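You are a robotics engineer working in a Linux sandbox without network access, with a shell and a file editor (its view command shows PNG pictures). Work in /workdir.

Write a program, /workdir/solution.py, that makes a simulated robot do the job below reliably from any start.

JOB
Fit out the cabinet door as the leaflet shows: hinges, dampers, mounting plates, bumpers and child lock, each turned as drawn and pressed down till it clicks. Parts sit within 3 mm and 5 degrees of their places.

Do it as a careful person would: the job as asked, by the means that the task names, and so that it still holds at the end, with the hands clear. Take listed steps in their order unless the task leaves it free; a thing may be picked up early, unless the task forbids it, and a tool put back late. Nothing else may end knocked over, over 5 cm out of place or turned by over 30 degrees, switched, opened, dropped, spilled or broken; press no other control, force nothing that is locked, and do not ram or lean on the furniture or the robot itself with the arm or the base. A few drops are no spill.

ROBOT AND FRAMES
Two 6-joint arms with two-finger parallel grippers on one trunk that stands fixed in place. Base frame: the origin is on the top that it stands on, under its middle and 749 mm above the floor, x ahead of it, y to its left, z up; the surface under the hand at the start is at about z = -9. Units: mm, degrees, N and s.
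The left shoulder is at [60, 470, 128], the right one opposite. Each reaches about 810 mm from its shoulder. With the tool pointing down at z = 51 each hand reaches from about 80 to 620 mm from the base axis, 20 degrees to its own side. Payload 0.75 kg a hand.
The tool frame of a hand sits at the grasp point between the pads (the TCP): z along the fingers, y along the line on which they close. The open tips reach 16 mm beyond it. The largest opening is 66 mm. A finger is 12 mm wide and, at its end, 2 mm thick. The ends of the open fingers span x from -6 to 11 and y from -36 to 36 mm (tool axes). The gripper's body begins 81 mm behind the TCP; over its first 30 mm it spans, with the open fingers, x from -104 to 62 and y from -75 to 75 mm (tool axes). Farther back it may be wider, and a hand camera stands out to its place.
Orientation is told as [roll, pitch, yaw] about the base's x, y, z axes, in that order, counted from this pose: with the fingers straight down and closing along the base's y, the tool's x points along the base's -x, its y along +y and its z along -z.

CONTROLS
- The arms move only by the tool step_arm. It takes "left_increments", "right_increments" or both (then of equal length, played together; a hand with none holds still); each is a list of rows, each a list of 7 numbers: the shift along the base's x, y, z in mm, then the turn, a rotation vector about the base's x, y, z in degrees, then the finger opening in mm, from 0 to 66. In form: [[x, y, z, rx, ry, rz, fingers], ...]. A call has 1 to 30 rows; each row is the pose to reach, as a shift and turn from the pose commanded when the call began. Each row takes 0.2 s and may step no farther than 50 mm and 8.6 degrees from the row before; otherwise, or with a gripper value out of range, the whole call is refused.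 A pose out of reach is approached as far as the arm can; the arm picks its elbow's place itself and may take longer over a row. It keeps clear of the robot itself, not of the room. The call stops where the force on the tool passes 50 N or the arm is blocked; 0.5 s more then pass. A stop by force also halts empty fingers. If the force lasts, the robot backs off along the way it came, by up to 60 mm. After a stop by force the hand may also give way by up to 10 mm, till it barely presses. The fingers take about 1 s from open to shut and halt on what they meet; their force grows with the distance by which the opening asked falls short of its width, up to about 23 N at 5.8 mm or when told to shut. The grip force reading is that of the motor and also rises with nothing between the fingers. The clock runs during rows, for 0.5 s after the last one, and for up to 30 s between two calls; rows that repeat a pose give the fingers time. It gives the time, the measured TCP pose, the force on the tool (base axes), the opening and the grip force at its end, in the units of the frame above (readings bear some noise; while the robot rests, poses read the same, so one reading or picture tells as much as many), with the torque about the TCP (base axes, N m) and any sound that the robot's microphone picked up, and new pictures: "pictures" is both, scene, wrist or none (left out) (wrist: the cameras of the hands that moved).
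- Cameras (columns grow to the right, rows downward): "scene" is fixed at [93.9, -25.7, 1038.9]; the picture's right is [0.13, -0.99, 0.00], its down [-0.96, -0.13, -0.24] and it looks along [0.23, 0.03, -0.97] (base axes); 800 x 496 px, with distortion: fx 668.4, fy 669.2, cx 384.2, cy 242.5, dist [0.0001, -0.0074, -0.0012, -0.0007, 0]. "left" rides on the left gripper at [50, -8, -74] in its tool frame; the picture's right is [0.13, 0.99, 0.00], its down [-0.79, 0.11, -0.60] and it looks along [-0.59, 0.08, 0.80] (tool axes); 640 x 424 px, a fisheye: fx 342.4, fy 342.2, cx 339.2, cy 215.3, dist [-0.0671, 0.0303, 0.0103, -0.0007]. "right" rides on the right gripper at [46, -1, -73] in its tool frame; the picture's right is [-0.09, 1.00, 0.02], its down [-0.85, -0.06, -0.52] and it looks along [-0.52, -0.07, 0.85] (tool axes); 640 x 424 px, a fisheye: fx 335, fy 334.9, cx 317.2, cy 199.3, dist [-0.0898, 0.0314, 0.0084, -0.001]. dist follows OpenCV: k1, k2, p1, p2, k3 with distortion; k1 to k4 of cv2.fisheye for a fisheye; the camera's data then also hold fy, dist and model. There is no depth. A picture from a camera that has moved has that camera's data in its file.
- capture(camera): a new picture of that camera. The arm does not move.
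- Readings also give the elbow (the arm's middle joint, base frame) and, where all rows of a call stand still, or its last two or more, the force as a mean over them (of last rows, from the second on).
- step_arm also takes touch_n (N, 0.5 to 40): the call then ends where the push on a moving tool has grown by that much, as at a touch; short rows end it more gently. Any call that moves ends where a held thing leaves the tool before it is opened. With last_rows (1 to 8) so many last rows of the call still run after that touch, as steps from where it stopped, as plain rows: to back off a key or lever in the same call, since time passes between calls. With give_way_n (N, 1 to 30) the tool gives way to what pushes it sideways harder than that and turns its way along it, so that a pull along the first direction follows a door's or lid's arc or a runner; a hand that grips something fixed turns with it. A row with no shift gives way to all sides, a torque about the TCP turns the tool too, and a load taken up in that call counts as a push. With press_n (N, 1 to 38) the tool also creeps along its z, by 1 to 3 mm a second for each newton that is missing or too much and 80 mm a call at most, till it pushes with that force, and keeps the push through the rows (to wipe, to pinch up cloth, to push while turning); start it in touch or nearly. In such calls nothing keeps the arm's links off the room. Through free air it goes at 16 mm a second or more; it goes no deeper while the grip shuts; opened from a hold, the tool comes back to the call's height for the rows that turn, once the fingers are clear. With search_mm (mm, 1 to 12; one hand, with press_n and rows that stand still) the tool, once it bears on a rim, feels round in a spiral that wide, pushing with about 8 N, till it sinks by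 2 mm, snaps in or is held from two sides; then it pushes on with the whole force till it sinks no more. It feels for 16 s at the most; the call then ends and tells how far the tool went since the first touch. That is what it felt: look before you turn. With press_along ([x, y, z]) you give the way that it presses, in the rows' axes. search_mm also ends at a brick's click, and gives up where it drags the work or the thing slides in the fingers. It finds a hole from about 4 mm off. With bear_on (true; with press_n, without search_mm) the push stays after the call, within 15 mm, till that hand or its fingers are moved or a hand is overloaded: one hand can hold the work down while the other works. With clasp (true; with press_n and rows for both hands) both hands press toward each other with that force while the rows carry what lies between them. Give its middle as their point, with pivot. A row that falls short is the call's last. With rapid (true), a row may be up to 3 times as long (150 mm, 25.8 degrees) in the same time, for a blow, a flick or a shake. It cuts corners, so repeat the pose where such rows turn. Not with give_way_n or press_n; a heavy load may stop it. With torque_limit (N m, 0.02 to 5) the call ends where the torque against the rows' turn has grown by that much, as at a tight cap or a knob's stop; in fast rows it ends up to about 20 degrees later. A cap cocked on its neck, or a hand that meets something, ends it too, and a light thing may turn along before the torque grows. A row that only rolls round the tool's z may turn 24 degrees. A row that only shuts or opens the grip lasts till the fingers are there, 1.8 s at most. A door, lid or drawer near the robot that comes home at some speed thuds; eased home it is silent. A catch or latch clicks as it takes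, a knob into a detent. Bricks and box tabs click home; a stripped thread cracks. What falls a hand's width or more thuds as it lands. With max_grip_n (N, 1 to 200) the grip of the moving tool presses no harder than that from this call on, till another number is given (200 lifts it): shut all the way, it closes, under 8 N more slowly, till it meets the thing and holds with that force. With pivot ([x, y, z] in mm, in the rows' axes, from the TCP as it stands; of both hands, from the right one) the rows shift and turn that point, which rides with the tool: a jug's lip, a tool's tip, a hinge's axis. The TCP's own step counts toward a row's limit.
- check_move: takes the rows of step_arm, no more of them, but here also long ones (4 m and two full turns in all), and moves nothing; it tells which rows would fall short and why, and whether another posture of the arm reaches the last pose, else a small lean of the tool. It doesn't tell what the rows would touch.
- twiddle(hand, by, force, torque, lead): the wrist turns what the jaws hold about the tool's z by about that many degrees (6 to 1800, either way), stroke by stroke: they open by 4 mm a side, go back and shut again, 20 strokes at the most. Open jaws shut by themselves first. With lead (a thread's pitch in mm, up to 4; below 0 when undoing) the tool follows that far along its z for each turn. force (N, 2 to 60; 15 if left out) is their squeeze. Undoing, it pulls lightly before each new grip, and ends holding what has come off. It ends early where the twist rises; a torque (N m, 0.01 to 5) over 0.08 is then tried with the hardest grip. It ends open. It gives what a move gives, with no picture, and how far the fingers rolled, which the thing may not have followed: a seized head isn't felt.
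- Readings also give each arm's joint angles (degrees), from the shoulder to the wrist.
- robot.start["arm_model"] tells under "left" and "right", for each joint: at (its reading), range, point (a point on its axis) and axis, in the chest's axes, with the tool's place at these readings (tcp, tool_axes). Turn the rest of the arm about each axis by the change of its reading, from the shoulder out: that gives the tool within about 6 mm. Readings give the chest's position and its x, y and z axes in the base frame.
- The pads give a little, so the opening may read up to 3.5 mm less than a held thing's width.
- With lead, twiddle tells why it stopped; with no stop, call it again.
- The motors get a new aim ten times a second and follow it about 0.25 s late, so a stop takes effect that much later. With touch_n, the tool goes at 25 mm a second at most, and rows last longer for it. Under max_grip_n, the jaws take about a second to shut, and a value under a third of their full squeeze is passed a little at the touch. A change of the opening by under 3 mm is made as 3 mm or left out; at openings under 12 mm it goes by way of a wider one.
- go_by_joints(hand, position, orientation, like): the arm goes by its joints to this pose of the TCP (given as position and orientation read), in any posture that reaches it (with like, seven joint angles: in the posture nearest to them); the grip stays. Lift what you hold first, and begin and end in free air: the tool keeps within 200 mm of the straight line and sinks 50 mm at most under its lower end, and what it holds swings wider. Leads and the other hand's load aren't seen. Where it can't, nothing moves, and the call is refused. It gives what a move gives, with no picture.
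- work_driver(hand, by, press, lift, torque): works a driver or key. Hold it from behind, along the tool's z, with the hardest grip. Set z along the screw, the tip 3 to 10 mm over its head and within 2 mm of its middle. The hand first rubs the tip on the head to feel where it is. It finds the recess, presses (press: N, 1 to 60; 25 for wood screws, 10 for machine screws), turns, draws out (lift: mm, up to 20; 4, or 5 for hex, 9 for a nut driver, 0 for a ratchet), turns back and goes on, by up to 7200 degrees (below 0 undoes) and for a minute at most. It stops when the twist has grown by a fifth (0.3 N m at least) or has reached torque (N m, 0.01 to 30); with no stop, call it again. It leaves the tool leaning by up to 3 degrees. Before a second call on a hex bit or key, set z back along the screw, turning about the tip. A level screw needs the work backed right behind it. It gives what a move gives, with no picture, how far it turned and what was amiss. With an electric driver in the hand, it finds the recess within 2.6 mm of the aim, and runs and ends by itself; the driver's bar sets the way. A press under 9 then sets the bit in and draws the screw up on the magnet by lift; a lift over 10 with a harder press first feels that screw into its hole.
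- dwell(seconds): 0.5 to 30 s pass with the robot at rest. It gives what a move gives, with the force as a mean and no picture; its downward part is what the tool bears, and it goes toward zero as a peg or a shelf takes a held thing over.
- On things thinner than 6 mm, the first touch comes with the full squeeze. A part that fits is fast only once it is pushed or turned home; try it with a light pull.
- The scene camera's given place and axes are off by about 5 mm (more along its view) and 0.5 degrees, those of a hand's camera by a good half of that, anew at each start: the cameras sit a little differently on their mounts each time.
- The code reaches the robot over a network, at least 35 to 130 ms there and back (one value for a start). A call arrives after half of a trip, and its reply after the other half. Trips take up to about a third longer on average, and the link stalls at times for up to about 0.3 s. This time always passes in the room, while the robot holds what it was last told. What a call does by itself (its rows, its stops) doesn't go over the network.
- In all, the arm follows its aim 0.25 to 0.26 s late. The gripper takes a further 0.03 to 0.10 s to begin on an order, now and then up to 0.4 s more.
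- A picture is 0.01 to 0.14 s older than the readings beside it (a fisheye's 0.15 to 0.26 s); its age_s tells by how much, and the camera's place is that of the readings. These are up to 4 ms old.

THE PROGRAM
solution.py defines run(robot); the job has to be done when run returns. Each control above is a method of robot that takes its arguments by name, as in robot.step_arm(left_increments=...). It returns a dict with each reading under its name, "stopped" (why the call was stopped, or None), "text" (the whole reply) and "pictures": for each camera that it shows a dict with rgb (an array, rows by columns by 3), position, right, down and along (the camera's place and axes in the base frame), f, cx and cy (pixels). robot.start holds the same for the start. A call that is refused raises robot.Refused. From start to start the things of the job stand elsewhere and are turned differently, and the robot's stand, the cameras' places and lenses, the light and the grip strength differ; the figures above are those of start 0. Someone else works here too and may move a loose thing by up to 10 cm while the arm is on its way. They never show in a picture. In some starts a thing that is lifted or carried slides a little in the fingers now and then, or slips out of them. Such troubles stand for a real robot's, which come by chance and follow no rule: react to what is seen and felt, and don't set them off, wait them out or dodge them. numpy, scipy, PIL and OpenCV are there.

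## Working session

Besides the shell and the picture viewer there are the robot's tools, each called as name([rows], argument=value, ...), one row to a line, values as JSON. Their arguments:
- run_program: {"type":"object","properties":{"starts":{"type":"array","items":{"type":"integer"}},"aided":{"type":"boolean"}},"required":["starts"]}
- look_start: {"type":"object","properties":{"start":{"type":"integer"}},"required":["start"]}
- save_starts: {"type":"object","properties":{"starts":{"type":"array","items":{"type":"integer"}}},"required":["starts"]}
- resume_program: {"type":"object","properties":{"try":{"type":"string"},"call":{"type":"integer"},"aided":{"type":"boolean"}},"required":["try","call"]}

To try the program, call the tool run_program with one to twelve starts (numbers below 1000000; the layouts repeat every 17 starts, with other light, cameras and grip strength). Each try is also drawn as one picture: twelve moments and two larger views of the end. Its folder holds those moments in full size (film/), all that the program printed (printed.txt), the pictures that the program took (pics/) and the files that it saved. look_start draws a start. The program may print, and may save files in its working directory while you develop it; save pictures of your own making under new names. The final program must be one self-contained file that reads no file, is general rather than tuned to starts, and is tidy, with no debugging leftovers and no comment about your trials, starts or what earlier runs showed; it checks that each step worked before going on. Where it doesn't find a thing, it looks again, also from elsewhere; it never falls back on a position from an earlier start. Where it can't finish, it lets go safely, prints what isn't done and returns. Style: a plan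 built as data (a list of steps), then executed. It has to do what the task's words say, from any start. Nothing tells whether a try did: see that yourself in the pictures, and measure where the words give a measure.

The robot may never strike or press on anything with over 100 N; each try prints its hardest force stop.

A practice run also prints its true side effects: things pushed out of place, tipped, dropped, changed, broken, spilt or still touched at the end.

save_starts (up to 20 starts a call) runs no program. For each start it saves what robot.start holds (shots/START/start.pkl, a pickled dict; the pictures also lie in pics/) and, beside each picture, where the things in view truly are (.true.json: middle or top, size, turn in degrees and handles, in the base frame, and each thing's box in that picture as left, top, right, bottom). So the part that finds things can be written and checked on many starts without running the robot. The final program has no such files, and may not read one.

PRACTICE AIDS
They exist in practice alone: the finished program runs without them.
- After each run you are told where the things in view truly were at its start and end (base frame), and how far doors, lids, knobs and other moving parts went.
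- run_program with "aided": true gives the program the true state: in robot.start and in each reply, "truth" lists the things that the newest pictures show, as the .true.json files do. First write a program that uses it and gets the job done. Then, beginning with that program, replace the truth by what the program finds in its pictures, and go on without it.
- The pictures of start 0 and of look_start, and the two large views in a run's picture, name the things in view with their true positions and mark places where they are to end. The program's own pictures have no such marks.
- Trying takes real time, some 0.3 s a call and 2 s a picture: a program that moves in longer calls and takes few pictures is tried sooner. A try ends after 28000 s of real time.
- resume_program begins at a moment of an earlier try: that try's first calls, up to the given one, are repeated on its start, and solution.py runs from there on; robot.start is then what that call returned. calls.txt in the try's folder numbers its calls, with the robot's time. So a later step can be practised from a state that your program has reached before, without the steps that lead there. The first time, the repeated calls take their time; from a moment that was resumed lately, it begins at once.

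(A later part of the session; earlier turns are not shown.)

```bash
cd /workdir && ls -la . src exp dev tmp | head -120 && cat build.sh
```

```text
.:
total 104
drwxr-xr-x 10 agent agent  4096 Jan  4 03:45 .
drwxr-xr-x 22 root  root   4096 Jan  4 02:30 ..
-rwxr-xr-x  1 agent agent   286 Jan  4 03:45 build.sh
drwxr-xr-x  2 agent agent  4096 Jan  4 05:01 dev
drwxr-xr-x  2 agent agent  4096 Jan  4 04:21 exp
drwxr-xr-x  2 agent agent  4096 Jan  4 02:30 pics
drwxr-xr-x 37 agent agent  4096 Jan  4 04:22 runs
drwxr-xr-x 28 agent agent  4096 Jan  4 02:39 shots
-rw-r--r--  1 agent agent 54658 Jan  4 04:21 solution.py
drwxr-xr-x  2 agent agent  4096 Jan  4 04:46 src
drwxr-xr-x  3 agent agent  4096 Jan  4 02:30 start0
drwxr-xr-x  2 agent agent  4096 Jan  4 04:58 tmp

dev:
total 176
drwxr-xr-x  2 agent agent 4096 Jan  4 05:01 .
drwxr-xr-x 10 agent agent 4096 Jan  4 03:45 ..
-rw-r--r--  1 agent agent 1148 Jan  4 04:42 b1.py
-rw-r--r--  1 agent agent  381 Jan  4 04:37 b2.py
-rw-r--r--  1 agent agent  428 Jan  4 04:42 b3.py
-rw-r--r--  1 agent agent  171 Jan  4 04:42 b4.py
-rw-r--r--  1 agent agent  418 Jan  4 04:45 b5.py
-rw-r--r--  1 agent agent 5584 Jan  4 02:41 base0.py
-rw-r--r--  1 agent agent 2087 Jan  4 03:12 c1.py
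-rw-r--r--  1 agent agent  889 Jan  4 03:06 f1.py
-rw-r--r--  1 agent agent  630 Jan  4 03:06 f2.py
-rw-r--r--  1 agent agent 1282 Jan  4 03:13 f3.py
-rw-r--r--  1 agent agent 1396 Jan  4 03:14 f4.py
-rw-r--r--  1 agent agent 1806 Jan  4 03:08 k1.py
-rw-r--r--  1 agent agent 1887 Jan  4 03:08 k2.py
-rw-r--r--  1 agent agent  580 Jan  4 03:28 l1.py
-rw-r--r--  1 agent agent 1359 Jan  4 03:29 l2.py
-rw-r--r--  1 agent agent  520 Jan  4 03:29 l3.py
-rw-r--r--  1 agent agent  616 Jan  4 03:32 l4.py
-rw-r--r--  1 agent agent  324 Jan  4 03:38 l5.py
-rw-r--r--  1 agent agent 2209 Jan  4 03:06 lib.py
-rw-r--r--  1 agent agent  286 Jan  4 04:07 mkcal.py
-rw-r--r--  1 agent agent 2133 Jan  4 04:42 off.py
-rw-r--r--  1 agent agent  428 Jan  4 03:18 p2.py
-rw-r--r--  1 agent agent 4619 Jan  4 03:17 parts.py
-rw-r--r--  1 agent agent 4872 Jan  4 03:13 pfit.py
-rw-r--r--  1 agent agent 1113 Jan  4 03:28 plot.py
-rw-r--r--  1 agent agent  671 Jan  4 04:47 r1.py
-rw-r--r--  1 agent agent  241 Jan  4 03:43 t1.py
-rw-r--r--  1 agent agent  656 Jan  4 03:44 t2.py
-rw-r--r--  1 agent agent  400 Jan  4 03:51 t3.py
-rw-r--r--  1 agent agent  439 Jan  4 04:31 t4.py
-rw-r--r--  1 agent agent  448 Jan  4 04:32 t5.py
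-rw-r--r--  1 agent agent  849 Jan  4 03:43 tab.py
-rw-r--r--  1 agent agent  402 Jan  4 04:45 v1.py
-rw-r--r--  1 agent agent  802 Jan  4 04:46 v2.py
-rw-r--r--  1 agent agent  991 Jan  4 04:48 v3.py
-rw-r--r--  1 agent agent 1502 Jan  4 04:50 v4.py
-rw-r--r--  1 agent agent  448 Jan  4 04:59 v5.py
-rw-r--r--  1 agent agent  550 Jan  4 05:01 v6.py
-rw-r--r--  1 agent agent 1480 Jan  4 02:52 vw.py

exp:
total 32
drwxr-xr-x  2 agent agent 4096 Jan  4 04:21 .
drwxr-xr-x 10 agent agent 4096 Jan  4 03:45 ..
-rw-r--r--  1 agent agent 1773 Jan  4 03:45 collect.py
-rw-r--r--  1 agent agent 2233 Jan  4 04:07 common.py
-rw-r--r--  1 agent agent 4997 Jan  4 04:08 phys.py
-rw-r--r--  1 agent agent 5520 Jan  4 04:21 phys2.py

src:
total 92
drwxr-xr-x  2 agent agent  4096 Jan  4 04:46 .
drwxr-xr-x 10 agent agent  4096 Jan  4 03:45 ..
-rw-r--r--  1 agent agent  2158 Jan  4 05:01 10_geometry.py
-rw-r--r--  1 agent agent  8847 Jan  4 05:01 20_solids.py
-rw-r--r--  1 agent agent  6346 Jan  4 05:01 30_models.py
-rw-r--r--  1 agent agent  8070 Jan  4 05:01 40_vision.py
-rw-r--r--  1 agent agent  7273 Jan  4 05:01 50_kinematics.py
-rw-r--r--  1 agent agent  5600 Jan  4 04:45 60_arm.py
-rw-r--r--  1 agent agent  7424 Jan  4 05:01 70_world.py
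-rw-r--r--  1 agent agent  5421 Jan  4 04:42 72_calibrate.py
-rw-r--r--  1 agent agent  4518 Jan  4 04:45 74_survey.py
-rw-r--r--  1 agent agent 10776 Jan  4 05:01 76_parts.py

tmp:
total 244796
drwxr-xr-x  2 agent agent      4096 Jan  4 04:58 .
drwxr-xr-x 10 agent agent      4096 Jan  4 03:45 ..
-rw-r--r--  1 agent agent 125502791 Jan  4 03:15 005_start14.pkl
-rw-r--r--  1 agent agent 114093505 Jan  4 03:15 005_start2.pkl
-rw-r--r--  1 agent agent    123991 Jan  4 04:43 cal2_102.pkl
-rw-r--r--  1 agent agent    110560 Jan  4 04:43 cal2_103.pkl
-rw-r--r--  1 agent agent    112503 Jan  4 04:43 cal2_104.pkl
-rw-r--r--  1 agent agent    125754 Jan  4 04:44 cal2_105.pkl
-rw-r--r--  1 agent agent    112517 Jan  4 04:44 cal2_106.pkl
-rw-r--r--  1 agent agent    118188 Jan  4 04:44 cal2_107.pkl
-rw-r--r--  1 agent agent    123915 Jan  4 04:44 cal2_108.pkl
-rw-r--r--  1 agent agent    122054 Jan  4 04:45 cal2_110.pkl
-rw-r--r--  1 agent agent    118306 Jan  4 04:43 cal2_111.pkl
-rw-r--r--  1 agent agent    102724 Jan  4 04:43 cal2_112.pkl
-rw-r--r--  1 agent agent    120049 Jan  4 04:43 cal2_113.pkl
-rw-r--r--  1 agent agent    122082 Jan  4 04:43 cal2_114.pkl
-rw-r--r--  1 agent agent    122068 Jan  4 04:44 cal2_115.pkl
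-rw-r--r--  1 agent agent    112455 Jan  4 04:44 cal2_116.pkl
-rw-r--r--  1 agent agent    116293 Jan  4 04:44 cal2_117.pkl
-rw-r--r--  1 agent agent    118188 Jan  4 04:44 cal2_118.pkl
-rw-r--r--  1 agent agent    122068 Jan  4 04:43 cal2_7.pkl
-rw-r--r--  1 agent agent     35909 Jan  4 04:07 cal_2868_2055.pkl
-rw-r--r--  1 agent agent     35909 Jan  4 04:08 cal_3459_3112.pkl
-rw-r--r--  1 agent agent     35956 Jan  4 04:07 cal_3471_2826.pkl
-rw-r--r--  1 agent agent     35942 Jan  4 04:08 cal_3490_2426.pkl
-rw-r--r--  1 agent agent     35937 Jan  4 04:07 cal_3506_2637.pkl
-rw-r--r--  1 agent agent     36092 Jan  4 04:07 cal_3855_2660.pkl
-rw-r--r--  1 agent agent     35923 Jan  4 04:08 cal_3938_3437.pkl
-rw-r--r--  1 agent agent     35895 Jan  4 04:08 cal_3939_2920.pkl
-rw-r--r--  1 agent agent     35906 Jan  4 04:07 cal_3940_3318.pkl
-rw-r--r--  1 agent agent     35895 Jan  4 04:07 cal_3941_2482.pkl
-rw-r--r--  1 agent agent     35878 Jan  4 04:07 cal_3948_2543.pkl
-rw-r--r--  1 agent agent     35895 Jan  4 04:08 cal_3950_2519.pkl
-rw-r--r--  1 agent agent     35876 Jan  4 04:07 cal_3954_2739.pkl
#!/bin/bash
# build.sh [experiment]
cd /workdir
if [ -n "$1" ]; then cat src/*.py exp/common.py exp/$1.py > solution.py; else cat src/*.py > solution.py; fi
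python3 -c "import ast;ast.parse(open('/workdir/solution.py').read())" && python3 -c "exec(open('/workdir/solution.py').read())"
```

```bash
cd /workdir && wc -l src/* && cat src/10_geometry.py src/20_solids.py
```

```text
   83 src/10_geometry.py
  175 src/20_solids.py
  134 src/30_models.py
  157 src/40_vision.py
  154 src/50_kinematics.py
  121 src/60_arm.py
  175 src/70_world.py
  105 src/72_calibrate.py
   80 src/74_survey.py
  187 src/76_parts.py
 1371 total
import copy
import functools
import itertools
from dataclasses import dataclass, field

import cv2
import numpy as np
from scipy.spatial import ConvexHull
from scipy.spatial.transform import Rotation

# ---------------------------------------------------------------- geometry

X, Y, Z = np.eye(3)


def unit(v):
    return v / np.maximum(np.linalg.norm(v, axis=-1, keepdims=True), 1e-12)


def turn(axis, degrees):
    """Rotation matrix about an axis."""
    return cv2.Rodrigues(np.asarray(axis, float) * np.radians(degrees))[0]


def rotvec(rotation):
    """Rotation vector, in radians."""
    return Rotation.from_matrix(rotation).as_rotvec()


def angle(a, b):
    """Degrees between two directions."""
    return np.degrees(np.arccos(np.clip(unit(a) @ unit(b), -1, 1)))


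def pose(rotation=None, position=(0, 0, 0)):
    result = np.eye(4)
    if rotation is not None:
        result[:3, :3] = rotation
    result[:3, 3] = position
    return result


def inverse(T):
    return pose(T[:3, :3].T, -T[:3, :3].T @ T[:3, 3])


def apply(T, points):
    return np.asarray(points, float) @ T[:3, :3].T + T[:3, 3]


def shifted(T, offset):
    return pose(T[:3, :3], T[:3, 3] + offset)


def nudged(T, step):
    """T shifted (mm) and turned (radians) along its own axes."""
    return T @ pose(cv2.Rodrigues(np.asarray(step[3:6], float))[0], step[:3])


def offset_of(T, base):
    """The step that nudges base into T."""
    relative = inverse(base) @ T
    return np.r_[relative[:3, 3], rotvec(relative[:3, :3])]


def apart(A, B):
    """Millimetres and degrees between two poses."""
    step = offset_of(A, B)
    return np.linalg.norm(step[:3]), np.degrees(np.linalg.norm(step[3:]))


def heading(T):
    return np.degrees(np.arctan2(T[1, 0], T[0, 0]))


def stiffness(mm, degrees, frame=np.eye(4)):
    """Information matrix of a pose that is known to so many mm and degrees at a frame that rides on it."""
    weights = 1 / np.r_[np.ones(3) * mm, np.radians(np.ones(3) * degrees)] ** 2
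    axes = frame[:3, :3].T
    carry = np.block([[axes, np.cross(frame[:3, 3], axes)], [np.zeros((3, 3)), axes]])
    return carry.T @ np.diag(weights) @ carry


# ---------------------------------------------------------------- solids

class Solid:
    """A convex piece of a thing; bevel is the radius of its edges."""

    def __init__(self, points, material, bevel=0.0):
        hull = ConvexHull(np.asarray(points, float))
        self.points = hull.points[hull.vertices]
        self.planes = np.unique(hull.equations.round(5), axis=0)
        self.material, self.bevel = material, bevel
        self.centre = (self.points.min(0) + self.points.max(0)) / 2
        self.radius = np.linalg.norm(self.points - self.centre, axis=1).max()

    def scaled(self, scale):
        other = copy.copy(self)
        other.points, other.planes = self.points * scale, self.planes * (1, 1, 1, scale)
        other.centre, other.radius = self.centre * scale, self.radius * scale
        return other

    def distance(self, points):
        """Lower bound of the distance to the solid, negative inside."""
        return (points @ self.planes[:, :3].T + self.planes[:, 3]).max(-1)

    def cast(self, eye, rays, margin=0.0):
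        """How far each unit ray runs from the eye till it meets the solid, grown by margin."""
        depths = np.full(len(rays), np.inf)
        way = self.centre - eye
        near = np.flatnonzero(way @ way - (rays @ way) ** 2 < (self.radius + 2 * abs(margin)) ** 2)
        if len(near):
            rate = self.planes[:, :3] @ rays[near].T
            crossing = (margin - self.planes[:, :3] @ eye - self.planes[:, 3])[:, None] / np.where(rate == 0, 1e-9, rate)
            enter, leave = np.where(rate < 0, crossing, 0).max(0), np.where(rate < 0, np.inf, crossing).min(0)
            depths[near] = np.where(leave > enter, enter, np.inf)
        return depths

    def edges(self):
        """Ends and adjoining face normals of each edge."""
        hull = ConvexHull(self.points)
        for face, neighbours in enumerate(hull.neighbors):
            for corner, other in enumerate(neighbours):
                first, second = hull.equations[[face, other], :3]
                if other > face and first @ second < 0.9999:
                    yield (*hull.points[np.delete(hull.simplices[face], corner)], first, second)


def box(x, y, z, material, bevel=0.0, chamfer=0.0):
    low, high = np.array([sorted(x), sorted(y), sorted(z)], float).T
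    insets = chamfer * (1 - np.eye(3))
    corners = [c for inset in insets for c in itertools.product(*zip(low + inset, high - inset))]
    return Solid(np.unique(corners, axis=0), material, bevel)


def circle(centre, radius, normal=Z, count=32):
    a = np.linspace(0, 2 * np.pi, count, endpoint=False)[:, None]
    return np.asarray(centre, float) + radius * (np.cos(a) * X + np.sin(a) * np.cross(normal, X))


def rectangle(x, y, z):
    return np.array([(x[0], y[0], z), (x[1], y[0], z), (x[1], y[1], z), (x[0], y[1], z)], float)


def rod(start, end, radius, material, bevel=0.0, chamfer=0.0):
    """A cylinder, chamfered at its end."""
    start, end = np.array(start, float), np.array(end, float)
    axis = unit(end - start)
    count = 32 if radius > 6 else 16
    rings = [(start, radius), (end - chamfer * axis, radius), (end, radius - chamfer)]
    points = np.vstack([circle(centre, r, axis, count) for centre, r in rings])
    return Solid(np.unique(points.round(6), axis=0), material, bevel)


class Shape:
    """Convex solids and flat marks (outline, normal, material), sampled along their edges."""

    def __init__(self, solids, marks=(), spacing=1.0):
        self.solids = solids
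        self.marks = [Solid(np.vstack([loop - 11.5 * (material == "hole") * normal, loop + 0.05 * normal]), material)
                      for loop, normal, material in marks]
        self.corners = np.vstack([s.points for s in self.solids])
        self.centre = (self.corners.min(0) + self.corners.max(0)) / 2
        self.half = self.corners.max(0) - self.centre
        self.radius = np.linalg.norm(self.corners - self.centre, axis=1).max()
        samples = [self._exposed(solid, spacing) for solid in self.solids]
        for loop, normal, _ in marks:
            sides = [(a, b, normal, normal) for a, b in zip(loop, np.roll(loop, -1, axis=0))]
            samples.append(self._sample(sides, spacing, 0.0))
        table = np.vstack(samples)
        self.points, self.tangents, self.first, self.second = (table[:, i:i + 3] for i in (0, 3, 6, 9))
        self.lengths, self.bevels = table[:, 12], table[:, 13]
        bend = (self.first * self.second).sum(1)
        self.flat = bend > 0.99999
        self.sharp = self.flat | (bend < 0.8)
        sparse = self.points[np.unique((self.points / 3).round(), axis=0, return_index=True)[1]]
        self.cloud = np.c_[sparse, np.zeros(len(sparse))]

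    def scaled(self, scale):
        other = copy.copy(self)
        for name in ("corners", "centre", "half", "radius", "points", "lengths", "bevels", "cloud"):
            setattr(other, name, getattr(self, name) * scale)
        other.solids = [solid.scaled(scale) for solid in self.solids]
        other.marks = [mark.scaled(scale) for mark in self.marks]
        return other

    @staticmethod
    def _sample(edges, spacing, bevel):
        rows = []
        for a, b, first, second in edges:
            length = np.linalg.norm(b - a)
            count = max(1, round(length / spacing))
            points = a + (np.arange(count)[:, None] + 0.5) / count * (b - a)
            common = np.r_[(b - a) / length, first, second, length / count, bevel]
            rows.append(np.c_[points, np.tile(common, (count, 1))])
        return np.vstack(rows)

    def _exposed(self, solid, spacing):
        """Edge samples of a solid, without those that are buried or run flush into another."""
        table = self._sample(solid.edges(), spacing, solid.bevel)
        points, first, second = table[:, :3], table[:, 6:9], table[:, 9:12]

        def buried(probes):
            inside = [other.distance(probes) < 0 for other in self.solids if other is not solid]
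            return np.any(inside + [np.zeros(len(probes), bool)], axis=0)

        outer, one, two = (buried(points + 0.15 * unit(way)) for way in (first + second, first - second, second - first))
        crease = outer & (one != two)
        table[crease, 13] = 0
        return table[crease | ~(outer | one | two)]

    @property
    def holes(self):
        return [mark for mark in self.marks if mark.material == "hole"]

    def distance(self, points):
        result = np.min([solid.distance(points) for solid in self.solids], axis=0)
        close = np.flatnonzero(result < 3)
        for hole in self.holes if len(close) else ():
            walls = hole.planes[hole.planes[:, 2] < 0.5]
            result[close] = np.maximum(result[close], -(points[close] @ walls[:, :3].T + walls[:, 3]).max(1))
        return result

    def hides(self, points, eye, margin):
        """Whether the shape, grown by margin, lies between each point and the eye."""
        ranges = np.linalg.norm(points - eye, axis=1)
        rays, way = (points - eye) / ranges[:, None], self.centre - eye
        if not (way @ way - (rays @ way) ** 2 < self.radius ** 2).any():
            return np.zeros(len(points), bool)
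        depths = np.min([solid.cast(eye, rays, margin) for solid in self.solids], axis=0)
        hidden = depths < ranges
        for hole in self.holes if hidden.any() else ():
            inside = hidden & (np.linalg.norm(points - hole.centre, axis=1) < hole.radius)
            inside[inside] = hole.distance(points[inside]) < 1
            hidden[inside] = hole.cast(eye, rays[inside], margin) > depths[inside]
        return hidden

    def cast(self, eye, rays):
        """The depth and the material that each ray meets."""
        pieces = self.solids + self.marks
        depths = np.array([piece.cast(eye, rays) for piece in pieces])
        return depths.min(0), np.array([piece.material for piece in pieces])[depths.argmin(0)]

    def outline(self, eye):
        """Indices and places of the edge samples seen from eye, and which of them are contours."""
        sight = unit(eye - self.points)
        first, second = (sight * self.first).sum(1), (sight * self.second).sum(1)
        contour = (first > 0) != (second > 0)
        index = np.flatnonzero(contour | (self.sharp & (np.minimum(first, second) > 0.12)))
        index = index[~self.hides(self.points[index] + 0.4 * sight[index], eye, -0.04)]
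        first, second = self.first[index], self.second[index]
        middle = (first + second) / (1 + (first * second).sum(1, keepdims=True))
        across = unit(np.cross(self.tangents[index], sight[index]))
        across *= np.sign((across * middle).sum(1, keepdims=True))
        outward = np.where(contour[index, None], across, unit(middle))
        return index, self.points[index] + self.bevels[index, None] * (outward - middle), contour[index]
```

```bash
cd /workdir && cat src/30_models.py src/40_vision.py
```

```text
# ---------------------------------------------------------------- the things, in mm at nominal size

DOOR_TOP, BOARD_TOP = 21.0, 24.0
CUP_BORES = [(-90.0, 92.5), (90.0, 92.5)]
BUMPER_BORES = [(-132.0, -98.0), (132.0, -98.0)]
LOCK_BORE = (0.0, -85.0)


def bores(holes, height):
    return [(circle((x, y, height), r, count=32 if r > 6 else 16), Z, "hole") for x, y, r in holes]


def hinge_holes(x, y):
    return [(x, y, 17.3), (x - 22.5, y - 9.5, 3.7), (x + 22.5, y - 9.5, 3.7)]


def lock_holes(x, y):
    return [(x - 16, y, 4.8), (x + 16, y, 2.7)]


def door_model():
    """Origin on the table under its middle; the hinges sit along +y."""
    solids = [box((-150, 150), (-115, 115), (2, 16), "white")]
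    for side in (-1, 1):
        solids += [box((-150, 150), (side * 58, side * 115), (16, DOOR_TOP), "white"),
                   box((side * 93.1, side * 150), (-58, 58), (16, DOOR_TOP), "white")]
    holes = lock_holes(*LOCK_BORE) + [(x, y, 2.4) for x, y in BUMPER_BORES]
    holes += [hole for centre in CUP_BORES for hole in hinge_holes(*centre)]
    return solids, bores(holes, DOOR_TOP) + [(rectangle((-35, 35), (-14, 10), 16), Z, "blue")]


def board_model(side):
    """A board with places for the parts; the left one is the right one's mirror image, without the lock's."""
    solids = [box((-90, 90), (-110, 110), (2, BOARD_TOP), "wood"),
              box((side * 33, side * 51), (-12.3, 2.5), (BOARD_TOP, 36), "wood")]
    holes = [(side * -50, -5, 8.8), (side * -50, -75, 3.2), *hinge_holes(0, 65)] + lock_holes(40, -75) * (side > 0)
    return solids, bores(holes, BOARD_TOP) + [(rectangle((side * 36, side * 48), (-9.3, -0.5), 36), Z, "hole")]


def hinge_model():
    """Origin under the flange, on the cup's axis; the arm's channel faces +y."""
    wing = [circle((x, y, z), 7, count=16) for x in (-24, 24) for y in (-11.9, -6.9) for z in (0, 2)]
    solids = [rod((0, 0, 0), (0, 0, -11), 17.2, "steel", chamfer=1.2),
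              rod((0, 0, 0), (0, 0, 2), 18.3, "steel"),
              Solid(np.vstack(wing), "steel"),
              box((-6.8, 6.8), (3.2, 13.2), (2, 10.8), "grey"),
              box((-8.9, 8.9), (3.0, 16.6), (10.8, 64.6), "steel", 0.8),
              box((-8.9, 8.9), (16.6, 22.3), (17, 21.7), "steel", 0.5)]
    marks = [(rectangle((-6.4, 6.4), (-14.3, -3.5), 2), Z, "hole")]
    marks += [(circle((0, 3, z), 3.2, -Y, 16), -Y, "steel") for z in (34.7, 53.1)]
    for side in (-1, 1):
        solids += [rod((side * 22.5, -9.5, 0), (side * 22.5, -9.5, -10.2), 3.7, "steel", chamfer=0.8),
                   box((side * 6.1, side * 8.9), (16.6, 22.3), (21.7, 66), "steel", 0.5)]
        marks.append((circle((side * 22.5, -9.5, 2.5), 3.7, Z, 16), Z, "steel"))
    return solids, marks


def damper_model():
    """Origin under the middle of the body; the plunger points along +y."""
    solids = [box((-11.9, 11.9), (-8.95, 8.95), (0, 19.2), "grey", chamfer=2.5),
              box((-6, 6), (-2.9, 6.9), (-7.4, 0), "grey", 0.6),
              rod((0, 8.95, 13.4), (0, 12.5, 13.4), 3.9, "orange", 0.5)]
    return solids, [(rectangle((-4.1, 4.1), (0.85, 8.15), 19.3), Z, "orange")]


def plate_model():
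    """Origin under the stem; the dowels point along +y."""
    solids = [box((-5.35, 5.35), (-3.7, 3.7), (0, 52), "steel", 0.7),
              box((-24.8, 24.8), (3.7, 6.3), (22.2, 42.2), "steel", 0.7)]
    solids += [rod((x, 6.3, 32.2), (x, 16.6, 32.2), 4, "white", chamfer=0.8) for x in (-16, 16)]
    return solids, []


def bumper_model():
    """Origin under the head."""
    return [rod((0, 0, 0), (0, 0, 9), 6.9, "brown", chamfer=0.8),
            rod((0, 0, 0), (0, 0, -8), 2.45, "brown", chamfer=0.9)], []


def lock_model():
    """Origin under the middle of the body; the hook points along -y."""
    hook = [(x, y, z) for x in (-7.8, 7.8) for y, z in ((1.9, 30), (-10.7, 30), (-2.1, 40), (1.9, 40))]
    return [box((-23, 23), (-13, 13), (0, 16), "white", chamfer=2.6),
            rod((-16, 0, 0), (-16, 0, -10), 4.7, "white", chamfer=0.9),
            rod((16, 0, 0), (16, 0, -10), 2.7, "white", chamfer=0.9),
            box((-7.8, 7.8), (-2.1, 1.9), (16, 30), "red"), Solid(hook, "red")], []


FINGER_SECTIONS = [(15.85, -1.57, 8.42, -0.05, 1.7), (-42, -22.4, 19.8, 5.76, 27.5),
                   (-51, -26, 28, 6.6, 31.5), (-66, -28, 30, 8, 34)]


def finger_pair(gap, sections):
    """A stretch of both fingers in the tool frame; a section is z, two x and two distances from the opening."""
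    return [Solid([(x, 0.2 + side * (gap / 2 + y), z) for z, x0, x1, y0, y1 in sections
                   for x in (x0, x1) for y in (y0, y1)], "black") for side in (-1, 1)]


def fingers(gap):
    return finger_pair(gap, FINGER_SECTIONS[:2])


def finger_roots(gap):
    return finger_pair(gap, FINGER_SECTIONS[1:])


@functools.cache
def hand_cloud(gap):
    """Points all over the hand in the tool frame, each with the radius that it stands for."""
    rows = []
    for z in (15.85, 13, 10, 7, 4, 0, -4, -8, -13, -18, -24, -30, -36, -42, -51, -58, -66):
        x0, x1, y0, y1 = (np.interp(z, *np.array(FINGER_SECTIONS)[::-1, [0, i]].T) for i in range(1, 5))
        rows += [(x, 0.2 + side * (gap / 2 + y), z, max(0, -z / 20))
                 for side in (-1, 1) for x in np.linspace(x0, x1, 5) for y in (y0, y1)]
    blocks = [((-30, 24), (-70, 70), (-86, -106)), ((50, 62), (-14, 14), (-78, -100)),
              ((-102, -40), (-16, 16), (-99, -135)), ((-30, 30), (-30, 30), (-120, -230)),
              ((-24, 24), (gap / 2 + 10, gap / 2 + 34), (-74, -74)), ((-24, 24), (-gap / 2 - 10, -gap / 2 - 34), (-74, -74))]
    for block in blocks:
        axes = [np.linspace(a, b, 1 + int(np.ceil(abs(b - a) / 18))) for a, b in block]
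        rows += [(*p, 11) for p in itertools.product(*axes) if any(v in ends for v, ends in zip(p, block))]
    return np.array(rows)


COUNTS = {"hinge": 2, "plate": 2, "lock": 1, "damper": 2, "bumper": 2}
BOARDS = ("left board", "right board")
MODELS = {"door": door_model, "left board": lambda: board_model(-1), "right board": lambda: board_model(1),
          "hinge": hinge_model, "damper": damper_model, "plate": plate_model, "bumper": bumper_model, "lock": lock_model}


@functools.cache
def nominal_shape(kind):
    return Shape(*MODELS[kind](), spacing={"hinge": 1.5, "plate": 1.5, "lock": 1.5, "damper": 1, "bumper": 1}.get(kind, 3))


# ---------------------------------------------------------------- pictures

class View:
    """A fisheye picture with the camera's pose; screens are (shape, pose, margin) that block the sight."""

    def __init__(self, picture, side, joints, gap):
        self.side, self.joints, self.gap = side, joints, gap
        self.tool, self.camera, self.screens = np.eye(4), np.eye(4), []
        self.rgb = np.asarray(picture["rgb"])
        self.focal = np.array([picture["f"], picture["fy"]])
        self.middle = np.array([picture["cx"], picture["cy"]])
        self.distortion = np.r_[np.asarray(picture["dist"], float)[3::-1], 1]
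        self.smooth = cv2.GaussianBlur(self.rgb.astype(np.float32), (0, 0), 0.7)
        self.grain = 0.3 + 1.5 * np.median(abs(self.rgb - self.smooth))
        self.field = self._lit_field()

    def _lit_field(self):
        """The pixels inside the lens's image circle."""
        _, labels = cv2.connectedComponents((self.smooth.max(2) < 12).astype(np.uint8))
        corners = labels[[0, 0, -1, -1], [0, -1, 0, -1]]
        dark = np.isin(labels, corners[corners > 0]).astype(np.uint8)
        return cv2.dilate(dark, np.ones((21, 21), np.uint8)) == 0

    def varied(self, **changes):
        other = copy.copy(self)
        vars(other).update(changes)
        return other

    @property
    def eye(self):
        return self.camera[:3, 3]

    def project(self, points):
        local = (points - self.eye) @ self.camera[:3, :3]
        radius = np.maximum(np.hypot(local[..., 0], local[..., 1]), 1e-9)
        theta = np.minimum(np.arctan2(radius, local[..., 2]), 1.6)
        bent = theta * np.polyval(self.distortion, theta ** 2)
        return self.middle + self.focal * local[..., :2] * (bent / radius)[..., None]

    def rays(self, pixels):
        flat = (np.asarray(pixels, float) - self.middle) / self.focal
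        bent = theta = np.maximum(np.linalg.norm(flat, axis=-1, keepdims=True), 1e-9)
        for _ in range(8):
            theta = bent / np.polyval(self.distortion, theta ** 2)
        return np.concatenate([flat / bent * np.sin(theta), np.cos(theta)], -1) @ self.camera[:3, :3].T

    def on_plane(self, pixels, height):
        rays = self.rays(pixels)
        return self.eye + rays * (height - self.eye[2]) / np.minimum(rays[..., 2:], -1e-3)

    def sees(self, points, border=4):
        """Which points lie in the picture and behind no screen."""
        pixels = self.project(points).round().astype(int)
        size = np.array(self.field.shape[::-1])
        seen = ((pixels >= border) & (pixels < size - border)).all(1)
        seen[seen] = self.field[pixels[seen, 1], pixels[seen, 0]]
        for shape, T, margin in self.screens:
            back = inverse(T)
            seen[seen] = ~shape.hides(apply(back, points[seen]), apply(back, self.eye), margin)
        return seen

    def colours(self, pixels):
        """Colours at a two-dimensional array of pixel positions."""
        return cv2.remap(self.smooth, pixels.astype(np.float32), None, cv2.INTER_LINEAR,
                         borderMode=cv2.BORDER_REPLICATE)


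class Trace:
    """The visible edges of a shape in one view, and the picture's edges beside them."""

    def __init__(self, shape, T, view, reach):
        self.view = view
        index, points, contour = shape.outline(apply(inverse(T), view.eye))
        seen = view.sees(apply(T, points))
        self.index, self.points, self.contour = index[seen], points[seen], contour[seen]
        self.pixels = view.project(apply(T, self.points))
        along = view.project(apply(T, self.points + 0.1 * shape.tangents[self.index])) - self.pixels
        span = np.linalg.norm(along, axis=1) * 10 * shape.lengths[self.index]
        self.weights = np.minimum(span, 6) / 6 * np.where(self.contour | shape.flat[self.index], 1, 0.4)
        self.normals = unit(along)[:, ::-1] * (1, -1)
        if len(self.points) and reach:
            self._search(unit(along), int(reach))

    def _search(self, along, reach):
        """Finds the strongest edges on each sample's normal that run the way the model's does."""
        steps = np.arange(-reach - 2, reach + 3)
        line = self.pixels[:, None] + steps[:, None] * self.normals[:, None]
        before, centre, after = (self.view.colours(line + side * along[:, None]) for side in (-1.5, 0, 1.5))
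        profile = (before + centre + after) / 3
        across = np.linalg.norm(profile[:, 2:] - profile[:, :-2], axis=2) / 2
        lengthwise = np.linalg.norm(after - before, axis=2)[:, 2:-2] / 3
        left, peak, right = across[:, :-2], across[:, 1:-1], across[:, 2:]
        floor = 0.025 * profile[:, 2:-2].mean(2) + 0.8 * self.view.grain
        strength = peak ** 2 / (peak ** 2 + floor ** 2 + 4 * lengthwise ** 2) * ((peak >= left) & (peak > right))
        place = steps[2:-2] + np.clip(0.5 * (right - left) / np.maximum(2 * peak - left - right, 1e-6), -0.5, 0.5)
        best = np.argsort(-strength, axis=1)[:, :4]
        self.strengths = np.take_along_axis(strength, best, 1)
        self.places = np.take_along_axis(place, best, 1)

    def moved(self, T):
        """Pixels by which each sample has moved along its normal at another pose."""
        return ((self.view.project(apply(T, self.points)) - self.pixels) * self.normals).sum(1)

    def match(self, moved, width):
        """Distance to each sample's best edge, and how well that edge agrees (0 to 1)."""
        errors = self.places - moved[:, None]
        merits = self.strengths / (1 + (errors / width) ** 2) ** 2
        rows, best = np.arange(len(errors)), merits.argmax(1)
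        return errors[rows, best], merits[rows, best]

    def jacobian(self, T):
        """Motion of the samples for a nudge of the pose."""
        places = apply(T, self.points)
        slope = np.stack([((self.view.project(places + 0.05 * axis) - self.pixels) * self.normals).sum(1) / 0.05
                          for axis in T[:3, :3].T], 1)
        return np.c_[slope, np.cross(self.points, slope)]


@dataclass
class Fit:
    pose: np.ndarray
    score: float = 0.0        # share of the visible edges that the pictures confirm
    support: float = 0.0      # amount of confirmed edge
    merit: float = 0.0        # the same, beyond what chance would give
    information: np.ndarray = field(default_factory=lambda: np.zeros((6, 6)))


def fit_shape(shape, T, views, prior, reaches=(10, 6, 3, 2), anchor=None):
    """Moves a shape until its edges lie on those of the pictures; prior ties it to anchor."""
    anchor = T if anchor is None else anchor
    for reach in reaches:
        traces = [t for t in (Trace(shape, T, view, reach) for view in views) if len(t.points)]
        if not traces:
            return Fit(T)
        slopes = np.vstack([trace.jacobian(T) for trace in traces])
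        weights = np.concatenate([trace.weights for trace in traces])
        for width in np.maximum(reach * np.array([1.0, 0.8, 0.6, 0.5]), 1.5):
            errors, merits = np.hstack([trace.match(trace.moved(T), width) for trace in traces])
            weighted = slopes.T * (weights * merits / (0.4 * width) ** 2)
            information = weighted @ slopes
            T = nudged(T, np.linalg.solve(information + prior, weighted @ errors - prior @ offset_of(T, anchor)))
    support = weights @ np.concatenate([trace.match(trace.moved(T), 2.0)[1] for trace in traces])
    return Fit(T, support / (weights.sum() + 1), support, support - 0.35 * weights.sum(), information)


def swung(shape, T, view, span=40):
    """The pose, swung about the camera by up to span pixels to where its edges agree best."""
    trace = Trace(shape, T, view, 1.4 * span)
    if not len(trace.points):
        return T
    shifts = np.array(list(itertools.product(range(-span, span + 1, 3), repeat=2)))
    best = max(shifts, key=lambda shift: trace.weights @ trace.match(trace.normals @ shift, 4.0)[1])
    middle = trace.pixels.mean(0)
    rotation = cv2.Rodrigues(np.cross(view.rays(middle), view.rays(middle + best)))[0]
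    return pose(rotation, view.eye - rotation @ view.eye) @ T
```

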